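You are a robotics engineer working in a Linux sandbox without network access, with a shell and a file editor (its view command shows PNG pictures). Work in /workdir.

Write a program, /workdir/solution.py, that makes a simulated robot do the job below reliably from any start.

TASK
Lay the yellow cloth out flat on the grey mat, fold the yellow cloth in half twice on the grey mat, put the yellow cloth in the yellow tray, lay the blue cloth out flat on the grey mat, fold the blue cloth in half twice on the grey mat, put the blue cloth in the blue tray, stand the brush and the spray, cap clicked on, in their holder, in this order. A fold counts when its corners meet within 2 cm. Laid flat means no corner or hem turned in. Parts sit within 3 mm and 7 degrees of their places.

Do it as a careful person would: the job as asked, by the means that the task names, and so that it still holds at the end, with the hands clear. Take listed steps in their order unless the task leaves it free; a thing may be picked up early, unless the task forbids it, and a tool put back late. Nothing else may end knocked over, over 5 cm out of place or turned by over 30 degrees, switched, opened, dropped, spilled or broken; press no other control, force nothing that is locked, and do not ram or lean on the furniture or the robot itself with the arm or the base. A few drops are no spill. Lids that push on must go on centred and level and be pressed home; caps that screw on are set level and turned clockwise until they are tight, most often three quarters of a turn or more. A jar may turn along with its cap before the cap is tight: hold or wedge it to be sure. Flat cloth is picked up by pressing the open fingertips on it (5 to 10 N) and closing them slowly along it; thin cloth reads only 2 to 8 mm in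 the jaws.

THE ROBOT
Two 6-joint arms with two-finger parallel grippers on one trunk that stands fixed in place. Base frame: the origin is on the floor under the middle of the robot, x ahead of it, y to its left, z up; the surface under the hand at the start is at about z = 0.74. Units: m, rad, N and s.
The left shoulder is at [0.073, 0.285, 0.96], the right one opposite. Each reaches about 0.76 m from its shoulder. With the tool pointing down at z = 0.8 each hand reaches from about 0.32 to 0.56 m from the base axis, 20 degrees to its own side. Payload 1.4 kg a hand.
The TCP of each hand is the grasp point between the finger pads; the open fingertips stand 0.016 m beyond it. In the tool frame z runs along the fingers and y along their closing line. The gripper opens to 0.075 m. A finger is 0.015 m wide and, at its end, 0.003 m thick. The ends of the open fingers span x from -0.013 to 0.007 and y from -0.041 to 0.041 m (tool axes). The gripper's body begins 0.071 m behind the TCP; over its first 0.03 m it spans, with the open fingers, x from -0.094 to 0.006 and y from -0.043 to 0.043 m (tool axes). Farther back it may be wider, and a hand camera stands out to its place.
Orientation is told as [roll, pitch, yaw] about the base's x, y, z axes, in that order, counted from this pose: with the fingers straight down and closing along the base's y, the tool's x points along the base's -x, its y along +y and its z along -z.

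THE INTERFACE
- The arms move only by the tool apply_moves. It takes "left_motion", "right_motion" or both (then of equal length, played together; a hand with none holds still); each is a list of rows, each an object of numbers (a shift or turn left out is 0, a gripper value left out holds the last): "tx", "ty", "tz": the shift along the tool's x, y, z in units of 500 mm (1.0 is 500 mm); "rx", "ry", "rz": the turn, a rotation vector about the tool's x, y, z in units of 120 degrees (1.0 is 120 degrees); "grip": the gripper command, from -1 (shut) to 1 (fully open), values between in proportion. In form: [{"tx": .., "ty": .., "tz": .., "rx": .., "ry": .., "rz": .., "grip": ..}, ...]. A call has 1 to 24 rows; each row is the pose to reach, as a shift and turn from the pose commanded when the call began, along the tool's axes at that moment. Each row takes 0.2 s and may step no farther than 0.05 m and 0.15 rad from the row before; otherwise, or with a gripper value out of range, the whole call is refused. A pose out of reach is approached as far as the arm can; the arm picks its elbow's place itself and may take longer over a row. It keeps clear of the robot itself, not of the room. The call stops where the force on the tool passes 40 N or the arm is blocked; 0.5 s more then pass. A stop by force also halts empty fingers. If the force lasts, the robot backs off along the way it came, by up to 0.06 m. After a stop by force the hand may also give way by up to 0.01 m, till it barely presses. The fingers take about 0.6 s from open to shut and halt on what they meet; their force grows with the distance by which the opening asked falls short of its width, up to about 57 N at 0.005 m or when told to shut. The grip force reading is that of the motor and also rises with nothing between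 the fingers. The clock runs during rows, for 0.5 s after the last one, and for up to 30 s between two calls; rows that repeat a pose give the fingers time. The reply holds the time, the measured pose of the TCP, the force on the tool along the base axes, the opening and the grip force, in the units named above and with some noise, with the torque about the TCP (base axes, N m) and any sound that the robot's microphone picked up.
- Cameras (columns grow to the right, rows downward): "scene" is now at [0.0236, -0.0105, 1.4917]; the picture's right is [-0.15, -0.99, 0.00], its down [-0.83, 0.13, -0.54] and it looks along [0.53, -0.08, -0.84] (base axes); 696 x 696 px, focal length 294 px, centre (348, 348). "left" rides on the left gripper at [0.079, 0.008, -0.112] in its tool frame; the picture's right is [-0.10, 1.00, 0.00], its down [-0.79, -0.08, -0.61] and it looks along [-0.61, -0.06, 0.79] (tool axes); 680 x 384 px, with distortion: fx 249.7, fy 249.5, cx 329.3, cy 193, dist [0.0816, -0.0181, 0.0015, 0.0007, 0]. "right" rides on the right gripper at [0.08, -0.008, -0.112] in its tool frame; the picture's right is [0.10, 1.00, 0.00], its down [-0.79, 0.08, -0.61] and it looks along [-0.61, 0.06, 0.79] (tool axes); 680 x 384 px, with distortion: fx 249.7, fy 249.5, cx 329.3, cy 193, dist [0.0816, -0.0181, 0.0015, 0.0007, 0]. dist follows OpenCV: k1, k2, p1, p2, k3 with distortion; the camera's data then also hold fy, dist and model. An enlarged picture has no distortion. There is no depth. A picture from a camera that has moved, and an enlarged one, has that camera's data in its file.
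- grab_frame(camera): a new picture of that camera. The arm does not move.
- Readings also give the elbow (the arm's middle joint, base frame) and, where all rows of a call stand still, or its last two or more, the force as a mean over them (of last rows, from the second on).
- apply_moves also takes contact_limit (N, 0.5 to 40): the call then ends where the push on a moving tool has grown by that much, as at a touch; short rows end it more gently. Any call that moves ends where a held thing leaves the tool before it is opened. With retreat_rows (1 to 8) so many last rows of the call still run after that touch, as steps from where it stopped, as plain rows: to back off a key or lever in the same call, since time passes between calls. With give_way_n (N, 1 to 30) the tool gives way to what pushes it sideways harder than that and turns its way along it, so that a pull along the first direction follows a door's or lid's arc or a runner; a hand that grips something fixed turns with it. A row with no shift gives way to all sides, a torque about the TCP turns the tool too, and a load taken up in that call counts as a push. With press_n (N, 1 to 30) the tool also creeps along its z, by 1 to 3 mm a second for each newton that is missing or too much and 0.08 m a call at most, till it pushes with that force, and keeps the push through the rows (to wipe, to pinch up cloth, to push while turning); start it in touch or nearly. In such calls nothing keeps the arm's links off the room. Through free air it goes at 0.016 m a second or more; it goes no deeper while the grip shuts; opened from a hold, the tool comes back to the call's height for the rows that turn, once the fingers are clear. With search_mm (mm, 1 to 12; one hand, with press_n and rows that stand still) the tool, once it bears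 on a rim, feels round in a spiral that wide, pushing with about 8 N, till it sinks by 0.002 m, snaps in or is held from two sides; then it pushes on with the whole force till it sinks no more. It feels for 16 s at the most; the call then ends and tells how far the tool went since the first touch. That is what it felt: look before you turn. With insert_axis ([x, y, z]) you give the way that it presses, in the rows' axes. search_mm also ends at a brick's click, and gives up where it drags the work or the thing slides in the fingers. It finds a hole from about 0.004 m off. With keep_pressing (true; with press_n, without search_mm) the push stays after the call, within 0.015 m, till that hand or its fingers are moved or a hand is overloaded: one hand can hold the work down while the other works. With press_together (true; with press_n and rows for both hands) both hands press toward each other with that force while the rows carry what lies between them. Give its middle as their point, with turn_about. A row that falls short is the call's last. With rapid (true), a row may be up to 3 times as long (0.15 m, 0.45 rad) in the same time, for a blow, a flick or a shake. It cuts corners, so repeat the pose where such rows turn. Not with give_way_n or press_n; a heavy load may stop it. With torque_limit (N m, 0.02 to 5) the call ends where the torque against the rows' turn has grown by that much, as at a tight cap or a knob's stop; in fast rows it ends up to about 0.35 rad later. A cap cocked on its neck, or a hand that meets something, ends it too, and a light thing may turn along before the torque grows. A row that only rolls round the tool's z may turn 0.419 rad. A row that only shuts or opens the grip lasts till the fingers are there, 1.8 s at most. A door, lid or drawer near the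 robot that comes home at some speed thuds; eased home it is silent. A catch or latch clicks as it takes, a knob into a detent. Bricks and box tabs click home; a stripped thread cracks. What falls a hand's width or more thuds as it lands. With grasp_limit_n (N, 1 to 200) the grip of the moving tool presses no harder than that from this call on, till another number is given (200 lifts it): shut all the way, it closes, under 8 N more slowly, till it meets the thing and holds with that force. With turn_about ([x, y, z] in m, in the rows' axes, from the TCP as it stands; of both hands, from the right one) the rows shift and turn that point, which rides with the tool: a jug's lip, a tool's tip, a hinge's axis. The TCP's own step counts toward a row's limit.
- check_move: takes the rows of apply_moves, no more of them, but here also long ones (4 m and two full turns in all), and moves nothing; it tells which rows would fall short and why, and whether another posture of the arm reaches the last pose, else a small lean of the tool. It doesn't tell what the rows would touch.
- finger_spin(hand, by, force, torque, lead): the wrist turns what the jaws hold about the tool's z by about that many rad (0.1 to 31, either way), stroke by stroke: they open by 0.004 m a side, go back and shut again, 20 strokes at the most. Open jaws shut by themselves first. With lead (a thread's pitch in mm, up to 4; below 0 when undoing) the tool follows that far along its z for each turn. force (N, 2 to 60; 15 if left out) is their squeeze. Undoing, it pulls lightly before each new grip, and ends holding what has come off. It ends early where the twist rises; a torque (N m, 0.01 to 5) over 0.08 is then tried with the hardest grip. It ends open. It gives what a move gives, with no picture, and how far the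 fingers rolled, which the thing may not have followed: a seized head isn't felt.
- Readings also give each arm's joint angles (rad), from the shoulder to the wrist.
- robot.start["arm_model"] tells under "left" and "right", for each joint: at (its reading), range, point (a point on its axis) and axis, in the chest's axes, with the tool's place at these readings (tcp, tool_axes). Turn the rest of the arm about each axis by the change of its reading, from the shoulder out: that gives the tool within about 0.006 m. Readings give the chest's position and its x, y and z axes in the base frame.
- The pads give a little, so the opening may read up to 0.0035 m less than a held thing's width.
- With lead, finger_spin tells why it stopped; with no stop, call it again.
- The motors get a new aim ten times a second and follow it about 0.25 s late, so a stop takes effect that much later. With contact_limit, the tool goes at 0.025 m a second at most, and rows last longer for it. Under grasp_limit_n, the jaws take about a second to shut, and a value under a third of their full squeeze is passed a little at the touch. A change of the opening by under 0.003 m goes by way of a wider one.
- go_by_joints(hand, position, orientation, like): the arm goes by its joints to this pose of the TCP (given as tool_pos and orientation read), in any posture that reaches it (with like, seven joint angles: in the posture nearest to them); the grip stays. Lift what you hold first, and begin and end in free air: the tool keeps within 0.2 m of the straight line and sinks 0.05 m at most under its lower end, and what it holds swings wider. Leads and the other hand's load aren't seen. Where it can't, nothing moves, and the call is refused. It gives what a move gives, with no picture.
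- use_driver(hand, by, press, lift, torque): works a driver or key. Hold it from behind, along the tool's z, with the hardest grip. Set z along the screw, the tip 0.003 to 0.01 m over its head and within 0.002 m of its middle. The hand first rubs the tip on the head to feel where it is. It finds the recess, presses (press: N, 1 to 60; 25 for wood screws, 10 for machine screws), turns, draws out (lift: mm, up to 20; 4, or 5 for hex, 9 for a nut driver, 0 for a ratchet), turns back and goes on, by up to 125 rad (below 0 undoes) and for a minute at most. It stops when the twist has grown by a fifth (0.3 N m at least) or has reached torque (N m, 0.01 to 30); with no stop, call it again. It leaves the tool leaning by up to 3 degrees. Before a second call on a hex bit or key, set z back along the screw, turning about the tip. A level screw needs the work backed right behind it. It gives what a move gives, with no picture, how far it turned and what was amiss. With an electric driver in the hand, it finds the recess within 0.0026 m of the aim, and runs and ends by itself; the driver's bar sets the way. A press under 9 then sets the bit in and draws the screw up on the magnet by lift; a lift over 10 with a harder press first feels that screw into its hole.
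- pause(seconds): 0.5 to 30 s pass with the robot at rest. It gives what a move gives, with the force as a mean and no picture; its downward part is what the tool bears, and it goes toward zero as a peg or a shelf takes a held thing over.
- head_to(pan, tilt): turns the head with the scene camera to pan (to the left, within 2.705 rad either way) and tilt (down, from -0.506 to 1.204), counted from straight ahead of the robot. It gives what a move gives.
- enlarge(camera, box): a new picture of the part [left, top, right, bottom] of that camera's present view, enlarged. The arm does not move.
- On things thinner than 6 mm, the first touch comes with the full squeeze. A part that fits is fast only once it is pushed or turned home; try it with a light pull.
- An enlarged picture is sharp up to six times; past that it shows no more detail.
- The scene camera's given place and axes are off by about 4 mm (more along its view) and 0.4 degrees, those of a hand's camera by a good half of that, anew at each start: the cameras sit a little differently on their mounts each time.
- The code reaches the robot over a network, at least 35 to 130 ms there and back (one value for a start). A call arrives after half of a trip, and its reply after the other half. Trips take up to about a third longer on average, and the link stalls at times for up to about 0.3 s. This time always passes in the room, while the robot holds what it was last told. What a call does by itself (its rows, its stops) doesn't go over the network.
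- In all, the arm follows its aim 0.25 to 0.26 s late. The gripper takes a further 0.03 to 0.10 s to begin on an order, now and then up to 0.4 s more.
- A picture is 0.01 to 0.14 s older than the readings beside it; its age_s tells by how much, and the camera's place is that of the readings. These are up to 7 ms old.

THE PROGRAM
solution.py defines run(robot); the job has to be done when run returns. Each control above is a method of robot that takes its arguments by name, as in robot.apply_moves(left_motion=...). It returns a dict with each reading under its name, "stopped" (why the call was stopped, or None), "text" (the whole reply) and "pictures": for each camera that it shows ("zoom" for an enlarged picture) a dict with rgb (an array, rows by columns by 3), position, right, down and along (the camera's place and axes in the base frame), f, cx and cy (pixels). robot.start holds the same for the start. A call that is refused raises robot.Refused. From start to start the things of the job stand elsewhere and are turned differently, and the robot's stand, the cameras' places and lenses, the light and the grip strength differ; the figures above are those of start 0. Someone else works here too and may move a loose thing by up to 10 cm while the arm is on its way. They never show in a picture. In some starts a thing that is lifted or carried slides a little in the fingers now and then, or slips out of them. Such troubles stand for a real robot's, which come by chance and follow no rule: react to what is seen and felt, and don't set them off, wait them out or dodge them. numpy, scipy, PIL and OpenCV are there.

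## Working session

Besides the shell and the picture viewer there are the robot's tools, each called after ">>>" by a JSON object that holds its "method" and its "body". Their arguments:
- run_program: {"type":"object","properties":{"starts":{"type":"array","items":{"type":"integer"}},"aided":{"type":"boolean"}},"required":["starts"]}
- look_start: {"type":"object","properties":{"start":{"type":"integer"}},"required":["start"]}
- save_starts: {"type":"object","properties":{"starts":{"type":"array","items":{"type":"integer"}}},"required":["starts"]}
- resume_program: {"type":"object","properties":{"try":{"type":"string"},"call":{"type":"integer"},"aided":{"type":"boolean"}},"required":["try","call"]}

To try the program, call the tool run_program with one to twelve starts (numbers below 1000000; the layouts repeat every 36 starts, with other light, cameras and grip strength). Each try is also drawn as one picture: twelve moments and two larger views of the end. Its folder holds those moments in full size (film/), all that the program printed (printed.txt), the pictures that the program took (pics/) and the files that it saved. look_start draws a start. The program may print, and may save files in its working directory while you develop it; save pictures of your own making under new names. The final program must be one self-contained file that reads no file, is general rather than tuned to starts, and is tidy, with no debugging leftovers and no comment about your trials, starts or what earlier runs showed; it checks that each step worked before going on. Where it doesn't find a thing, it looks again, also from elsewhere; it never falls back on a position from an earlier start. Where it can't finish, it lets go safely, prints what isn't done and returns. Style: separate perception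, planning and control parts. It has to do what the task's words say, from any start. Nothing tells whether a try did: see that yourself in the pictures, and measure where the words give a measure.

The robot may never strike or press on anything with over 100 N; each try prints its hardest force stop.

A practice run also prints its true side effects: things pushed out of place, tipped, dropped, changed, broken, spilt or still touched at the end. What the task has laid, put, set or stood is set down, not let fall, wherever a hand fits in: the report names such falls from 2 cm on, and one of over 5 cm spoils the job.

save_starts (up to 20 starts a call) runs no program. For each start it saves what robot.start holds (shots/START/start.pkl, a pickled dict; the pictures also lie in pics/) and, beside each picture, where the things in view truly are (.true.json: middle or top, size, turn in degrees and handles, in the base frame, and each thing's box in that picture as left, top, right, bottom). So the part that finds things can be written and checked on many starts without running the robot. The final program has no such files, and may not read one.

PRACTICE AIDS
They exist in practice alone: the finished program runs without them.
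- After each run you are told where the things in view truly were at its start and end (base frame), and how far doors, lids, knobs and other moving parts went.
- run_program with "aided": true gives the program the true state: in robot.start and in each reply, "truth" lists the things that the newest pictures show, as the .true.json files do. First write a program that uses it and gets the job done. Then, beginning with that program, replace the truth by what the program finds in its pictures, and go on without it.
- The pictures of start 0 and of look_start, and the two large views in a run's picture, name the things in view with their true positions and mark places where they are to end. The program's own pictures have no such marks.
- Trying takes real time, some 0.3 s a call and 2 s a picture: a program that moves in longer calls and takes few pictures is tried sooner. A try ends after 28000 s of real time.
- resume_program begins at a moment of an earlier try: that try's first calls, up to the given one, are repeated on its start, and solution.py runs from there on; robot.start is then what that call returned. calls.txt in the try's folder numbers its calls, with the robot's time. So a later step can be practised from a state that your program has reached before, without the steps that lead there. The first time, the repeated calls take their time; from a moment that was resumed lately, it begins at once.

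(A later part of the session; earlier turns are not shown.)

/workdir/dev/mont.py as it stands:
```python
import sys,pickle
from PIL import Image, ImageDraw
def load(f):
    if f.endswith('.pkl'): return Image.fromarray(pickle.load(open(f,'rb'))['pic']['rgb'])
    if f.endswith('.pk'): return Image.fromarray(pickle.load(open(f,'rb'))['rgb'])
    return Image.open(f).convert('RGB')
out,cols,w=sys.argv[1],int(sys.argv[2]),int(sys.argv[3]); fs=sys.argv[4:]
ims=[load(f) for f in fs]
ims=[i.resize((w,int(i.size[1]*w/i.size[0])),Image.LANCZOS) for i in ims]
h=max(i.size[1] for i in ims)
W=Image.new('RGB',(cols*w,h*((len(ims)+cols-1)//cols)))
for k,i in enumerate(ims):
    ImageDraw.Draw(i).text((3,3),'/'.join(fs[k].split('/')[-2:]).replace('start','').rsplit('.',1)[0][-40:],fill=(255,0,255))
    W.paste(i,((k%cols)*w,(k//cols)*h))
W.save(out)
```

View /tmp/s.png

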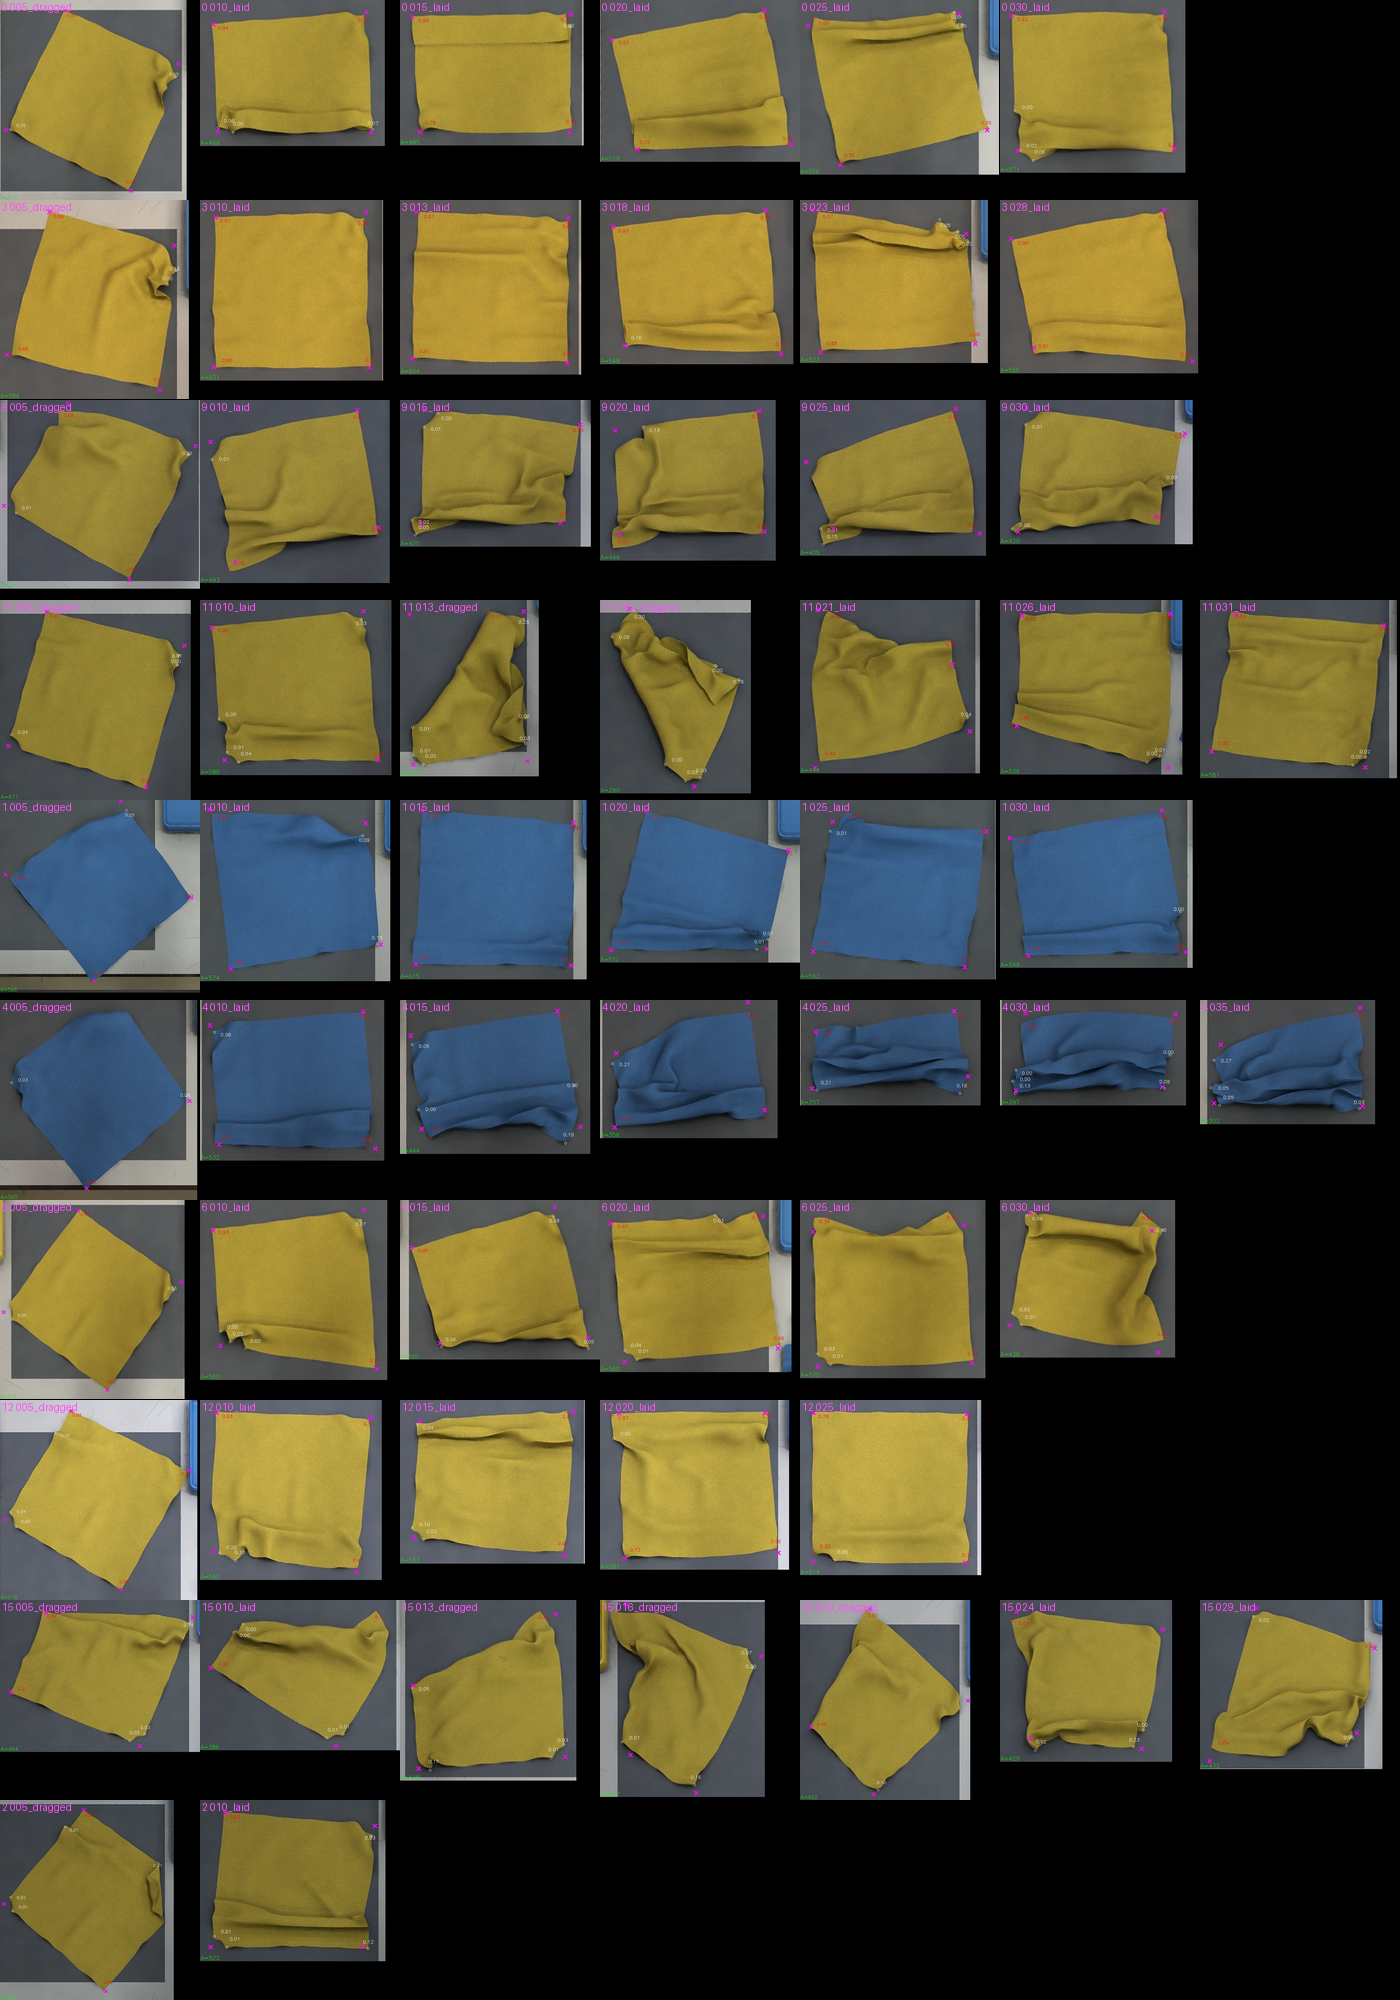

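```bash
cd /workdir; ls runs/019_start0 runs/019_start3 | grep strip | tr '\n' ' '; grep -E "^ (top|swept|pressed|spread)|^carry" runs/019_start0/log.txt | cut -c1-200 | head -22; python3 dev/mont.py /tmp/m.png 1 1600 runs/019_start0/d*strip_hang_l.jpg runs/019_start3/d00*strip_hang_l.jpg runs/019_start3/d01[0-9]*strip_hang_l.jpg
```

```text
d003_strip_drag_l.jpg d007_strip_hang_l.jpg d008_strip_hang_r.jpg d012_strip_hang_l.jpg d013_strip_hang_r.jpg d017_strip_hang_l.jpg d018_strip_hang_r.jpg d022_strip_hang_l.jpg d023_strip_hang_r.jpg d027_strip_hang_l.jpg d028_strip_hang_r.jpg d003_strip_drag_l.jpg d007_strip_hang_l.jpg d008_strip_hang_r.jpg d015_strip_hang_l.jpg d016_strip_hang_r.jpg d020_strip_hang_l.jpg d021_strip_hang_r.jpg d025_strip_hang_l.jpg d026_strip_hang_r.jpg carry drag 0.02 0.022 4 {'left': ([0.433, 0.221], 26, 0.1)}
 top l [ 0.475 -0.099] z=22.8 tilt=-0.1 w=1.8 g=57 F=[-0.  1. -1.] t=56.4 #47
 swept l [ 0.471 -0.078] z=10.4 tilt=-0.4 w=1.8 g=57 F=[ 4. -4. -1.] t=57.9 #49
 pressed l [ 0.474 -0.082] z=4.3 tilt=-0.2 w=1.8 g=56 F=[0. 0. 6.] t=60.0 #52
 spread l [ 0.476 -0.135] z=2.0 tilt=2.1 w=39.7 g=0 F=[ 2. -0.  5.] t=62.9 #54 [[0.47, -0.128]]
carry hang 0.028 0.024 4 {'left': ([0.409, 0.144], -116, 0.1), 'right': ([0.306, -0.066], 64, 0.1)}
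 top l [0.369 0.115] z=26.7 tilt=0.4 w=1.4 g=17 F=[ 3. -1. -2.] | r [ 0.37  -0.114] z=27.0 tilt=-0.5 w=1.8 g=57 F=[0. 0. 3.] t=89.9 #67
 swept l [0.402 0.113] z=9.6 tilt=0.5 w=1.4 g=18 F=[-7.  2.  2.] | r [ 0.403 -0.113] z=3.2 tilt=-0.0 w=1.8 g=57 F=[-4. -2.  1.] t=91.7 #70
 pressed l [0.398 0.114] z=0.6 tilt=0.2 w=1.9 g=18 F=[ 0. -2.  7.] | r [ 0.4   -0.114] z=2.0 tilt=-0.6 w=1.8 g=58 F=[-1.  0.  6.] t=93.9 #74
 spread l [0.363 0.112] z=1.6 tilt=3.5 w=43.1 g=0 F=[ 5. -1.  8.] | r [ 0.357 -0.114] z=3.0 tilt=-2.3 w=43.9 g=0 F=[5. 1. 5.] t=96.9 #77 [[0.338, 0.115], [0.338, -0.115]]
carry hang 0.018 0.035 4 {'left': ([0.452, 0.128], -87, 0.1), 'right': ([0.466, -0.093], 79, 0.1)}
 top l [0.476 0.115] z=37.1 tilt=-0.1 w=1.7 g=57 F=[-5.  1.  1.] | r [ 0.477 -0.114] z=35.6 tilt=0.0 w=1.8 g=57 F=[-2.  1.  0.] t=124.1 #91
 swept l [0.455 0.112] z=2.8 tilt=-0.4 w=1.7 g=57 F=[ 3. -1.  0.] | r [ 0.456 -0.112] z=4.5 tilt=0.4 w=1.8 g=57 F=[3. 2. 2.] t=125.9 #94
 pressed l [0.457 0.114] z=0.8 tilt=-0.1 w=1.7 g=57 F=[ 4. -4.  5.] | r [ 0.456 -0.114] z=1.8 tilt=-0.2 w=1.8 g=57 F=[-4. -0.  7.] t=128.2 #98
 spread l [0.513 0.118] z=1.8 tilt=-1.3 w=44.1 g=0 F=[-6.  2.  4.] | r [ 0.513 -0.117] z=3.1 tilt=1.4 w=44.2 g=0 F=[-7. -2.  5.] t=131.2 #101 [[0.507, 0.116], [0.507, -0.116]]
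carry hang 0.028 0.029 4 {'left': ([0.415, 0.103], -81, 0.1), 'right': ([0.416, -0.124], 101, 0.1)}
 top l [0.374 0.113] z=32.1 tilt=0.7 w=1.6 g=57 F=[ 2. -1.  0.] | r [ 0.374 -0.114] z=32.7 tilt=-0.6 w=1.9 g=57 F=[ 4.  2. -1.] t=153.1 #115
 swept l [0.408 0.112] z=9.7 tilt=0.5 w=1.6 g=57 F=[-5.  2.  2.] | r [ 0.407 -0.113] z=8.2 tilt=-0.4 w=1.9 g=57 F=[-6. -2.  2.] t=154.9 #118
 pressed l [0.402 0.115] z=0.6 tilt=0.1 w=1.6 g=57 F=[-2. -0.  7.] | r [ 0.404 -0.114] z=2.0 tilt=-0.6 w=1.9 g=57 F=[4. 2. 7.] t=157.4 #122
 spread l [0.363 0.113] z=1.2 tilt=2.3 w=43.7 g=0 F=[ 5. -2.  7.] | r [ 0.367 -0.112] z=2.4 tilt=-3.1 w=44.1 g=0 F=[4. 1. 8.] t=160.4 #125 [[0.342, 0.114], [0.342, -0.114]]
carry hang 0.018 0.019 4 {'left': ([0.456, 0.145], -78, 0.1), 'right': ([0.498, -0.084], 98, 0.1)}
 top l [0.487 0.116] z=20.4 tilt=-0.1 w=2.3 g=18 F=[-1. -0.  1.] | r [ 0.487 -0.115] z=21.1 tilt=-0.1 w=2.1 g=14 F=[-6. -3.  1.] t=182.3 #138
```

View /tmp/m.png

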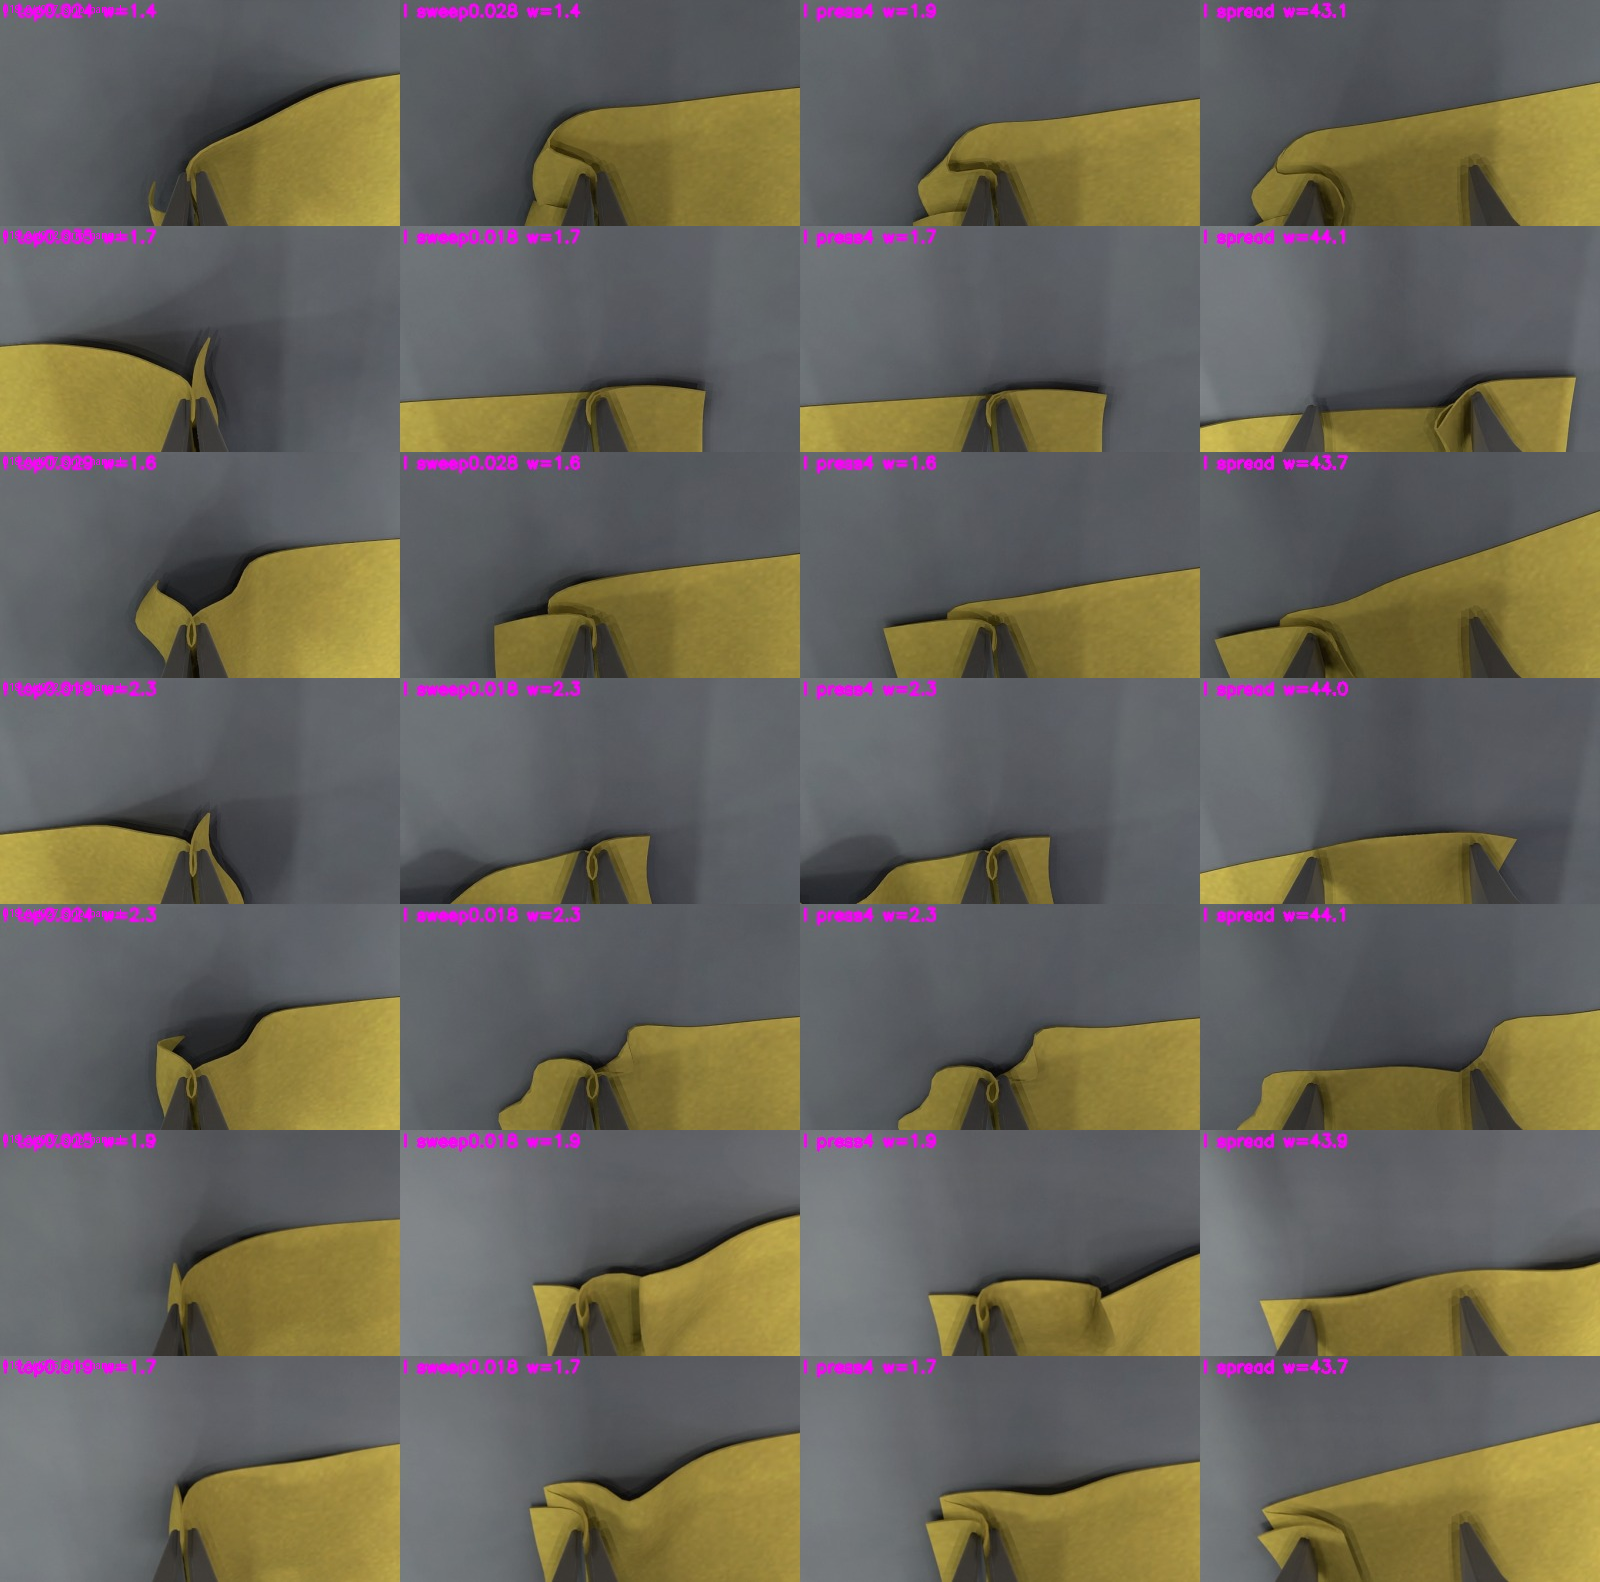

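```bash
cd /workdir; for s in 0 12 4; do grep -o "\[#[0-9]* t=[0-9.]* real=[0-9]*\]" runs/019_start$s/log.txt | tr '\n' ' '; echo; done; grep -o "\[#[0-9]* t=[0-9.]* real=[0-9]*\]" runs/018_start0/log.txt | tr '\n' ' '; echo; grep "plan time" runs/019_start0/log.txt | tr '\n' ' '; sed -n 60,64p runs/019_start0/texts.txt | cut -c1-700; head -5 runs/019_start0/calls.txt | cut -c1-300; sed -n 60,62p runs/019_start0/calls.txt | cut -c1-300
```

```text
[#36 t=41.6 real=124] [#58 t=67.6 real=246] [#82 t=100.9 real=391] [#106 t=135.5 real=532] [#130 t=164.3 real=661] [#153 t=193.5 real=775] [#177 t=223.3 real=908] 
[#36 t=42.5 real=119] [#58 t=68.4 real=221] [#81 t=94.0 real=310] [#105 t=125.9 real=423] [#136 t=165.8 real=585] [#161 t=196.8 real=707] [#186 t=221.5 real=808] [#214 t=261.2 real=974] [#241 t=288.1 real=1106] 
[#36 t=40.5 real=122] [#58 t=66.1 real=238] [#83 t=100.5 real=373] [#107 t=129.1 real=493] [#131 t=157.5 real=616] [#156 t=186.7 real=756] [#180 t=214.5 real=899] [#205 t=248.3 real=1055] 
[#36 t=39.6 real=118] [#59 t=69.7 real=214] [#91 t=114.0 real=370] [#121 t=154.7 real=521] [#146 t=186.1 real=631] [#170 t=216.6 real=732] [#200 t=259.4 real=884] 
plan time 0.0 plan time 1.7 plan time 2.7 plan time 3.9 plan time 2.0 plan time 3.2 #60 apply_moves rows=2 dt=1.0 time_s: 73.1 | left_tool_pos: [0.411, 0.1394, 0.7693] | left_force: [0.4, 0.3, 1.9] | left_gripper_width: 0.044 | left_gripper_force: 0.0 | left_joint angles: [0.499, 0.653, 0.0, 1.829, 0.618, 1.47, -1.51] | right_tool_pos: [0.3058, -0.0702, 0.7666] | right_force: [-0.9, -1.3, 3.3] | right_gripper_width: 0.0439 | right_gripper_force: 0.1 | right_joint angles: [0.763, 0.607, 0.0, 1.925, 0.532, 1.511, -0.314] | left joints allow a turn about the tool's z of: [0.524, -3.665] | right joints allow a turn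 about the tool's z of: [2.443, -1.745]
#61 apply_moves rows=1 dt=0.8 time_s: 73.9 | left_tool_pos: [0.4074, 0.14, 0.7659] | left_force: [-0.7, 0.6, 0.4] | left_gripper_width: 0.044 | left_gripper_force: 0.0 | left_joint angles: [0.499, 0.658, 0.0, 1.834, 0.625, 1.464, -1.522] | right_tool_pos: [0.3035, -0.0735, 0.7655] | right_force: [1.0, 1.1, 0.5] | right_gripper_width: 0.0439 | right_gripper_force: 0.0 | right_joint angles: [0.763, 0.613, 0.0, 1.927, 0.543, 1.517, -0.316] | left joints allow a turn about the tool's z of: [0.349, -3.665] | right joints allow a turn about the tool's z of: [2.443, -1.745]
#62 apply_moves rows=3 dt=1.2 time_s: 75.1 | left_tool_pos: [0.4061, 0.1401, 0.7569] | left_force: [2.0, -0.1, 11.1] | left_gripper_width: 0.0437 | left_gripper_force: 0.0 | left_joint angles: [0.501, 0.682, 0.0, 1.836, 0.606, 1.463, -1.524] | right_tool_pos: [0.3034, -0.0735, 0.7578] | right_force: [1.0, 0.9, 10.4] | right_gripper_width: 0.0439 | right_gripper_force: 0.3 | right_joint angles: [0.764, 0.634, 0.0, 1.929, 0.524, 1.52, -0.318] | left joints allow a turn about the tool's z of: [0.524, -3.665] | right joints allow a turn about the tool's z of: [2.443, -1.745]
#63 apply_moves rows=8 dt=7.0 time_s: 82.1 | left_tool_pos: [0.4092, 0.1379, 0.7567] | left_force: [-1.0, 1.4, 11.3] | left_gripper_width: 0.002 | left_gripper_force: 18.0 | left_joint angles: [0.504, 0.684, 0.0, 1.836, 0.59, 1.468, -1.529] | right_tool_pos: [0.3021, -0.0735, 0.7577] | right_force: [0.3, 1.3, 12.4] | right_gripper_width: 0.0028 | right_gripper_force: 7.8 | right_joint angles: [0.766, 0.634, 0.0, 1.93, 0.524, 1.515, -0.316] | left joints allow a turn about the tool's z of: [0.524, -3.665] | right joints allow a turn about the tool's z of: [2.443, -1.745]
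#64 apply_moves rows=22 dt=5.2 time_s: 87.3 | left_tool_pos: [0.3809, 0.1098, 0.8056] | left_force: [5.8, -3.6, -2.0] | left_gripper_width: 0.0014 | left_gripper_force: 16.9 | left_joint angles: [0.592, 0.574, 0.0, 1.785, 0.705, 1.48, -0.974] | right_tool_pos: [0.3808, -0.1223, 0.8036] | right_force: [4.1, 2.6, -1.5] | right_gripper_width: 0.0018 | right_gripper_force: 57.6 | right_joint angles: [0.557, 0.606, 0.0, 1.747, 0.771, 1.466, -0.977] | left joints allow a turn about the tool's z of: [1.047, -3.142] | right joints allow a turn about the tool's z of: [3.142, -1.047]
1 2.3 s apply_moves
2 3.5 s head_to
3 3.5 s grab_frame
4 3.7 s enlarge
5 4.2 s enlarge
60 73.1 s apply_moves
61 73.9 s apply_moves
62 75.1 s apply_moves
```

```bash
cd /workdir; for d in runs/019_* runs/018_*; do echo $d $(stat -c %y $d/solution.py | cut -c12-19) $(stat -c %y $d/d001* | cut -c12-19) $(stat -c %y $d/log.txt | cut -c12-19) $(stat -c %y $d/film.png | cut -c12-19); done; du -sh runs; df -h /workdir | tail -1
```

```text
runs/019_start0 22:32:57 22:35:09 22:48:09 00:00:00
runs/019_start1 22:33:55 22:36:14 22:48:06 00:00:00
runs/019_start11 22:32:57 22:35:02 22:48:23 00:00:00
runs/019_start12 22:34:49 22:36:59 22:54:36 00:00:00
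runs/019_start15 22:34:48 22:36:43 22:50:13 00:00:00
runs/019_start2 22:33:55 22:35:55 22:39:52 00:00:00
runs/019_start24 22:32:57 22:35:10 22:38:26 00:00:00
runs/019_start3 22:32:55 22:35:03 22:47:16 00:00:00
runs/019_start4 22:33:54 22:36:05 22:51:31 00:00:00
runs/019_start6 22:33:54 22:35:53 22:47:51 00:00:00
runs/019_start7 22:34:48 22:36:54 22:38:07 00:00:00
runs/019_start9 22:34:50 22:36:59 22:50:12 00:00:00
runs/018_start0 21:47:04 21:49:08 22:01:51 00:00:00
runs/018_start1 21:46:00 21:48:13 22:01:40 00:00:00
runs/018_start11 21:44:52 21:46:59 22:00:59 00:00:00
runs/018_start14 21:45:59 21:48:10 22:02:12 00:00:00
runs/018_start21 21:46:01 21:48:21 22:02:47 00:00:00
runs/018_start24 21:45:57 21:48:21 22:02:41 00:00:00
runs/018_start3 21:44:53 21:47:03 21:56:16 00:00:00
runs/018_start31 21:47:04 21:49:02 22:03:12 00:00:00
runs/018_start34 21:47:05 21:49:12 22:02:25 00:00:00
runs/018_start4 21:44:53 21:47:04 22:01:39 00:00:00
runs/018_start8 21:44:53 21:47:07 22:00:33 00:00:00
runs/018_start9 21:47:03 21:49:10 22:03:15 00:00:00
2.0G	runs
/dev/vda        252G  3.6G   78G   5% /
```

```bash
cd /workdir && ls && wc -l src/*.py dev/*.py
```

```text
build.py
dev
kin0.py
pics
runs
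shots
solution.py
src
start0
tbl.py
    24 src/00_head.py
   252 src/10_geometry.py
   167 src/20_calib.py
   209 src/30_cloth.py
   185 src/40_plan.py
   200 src/45_clothplan.py
   180 src/50_control.py
    48 src/60_setup.py
  1306 dev/S.py
    26 dev/body.py
    61 dev/cal0.py
    40 dev/cal1.py
    13 dev/cal2.py
    32 dev/cal3.py
    13 dev/corners.py
    41 dev/dbg.py
     7 dev/dry.py
    10 dev/e1.py
    32 dev/e2.py
    13 dev/e3.py
    46 dev/e4.py
    37 dev/e5.py
    73 dev/e6.py
    69 dev/e7.py
    94 dev/e8.py
    20 dev/fake.py
   126 dev/lib0.py
    50 dev/meet.py
    11 dev/meet2.py
    15 dev/mont.py
    12 dev/seq.py
     9 dev/t1.py
    19 dev/tips.py
    88 dev/xlib.py
    11 dev/zoom.py
  3539 total
```

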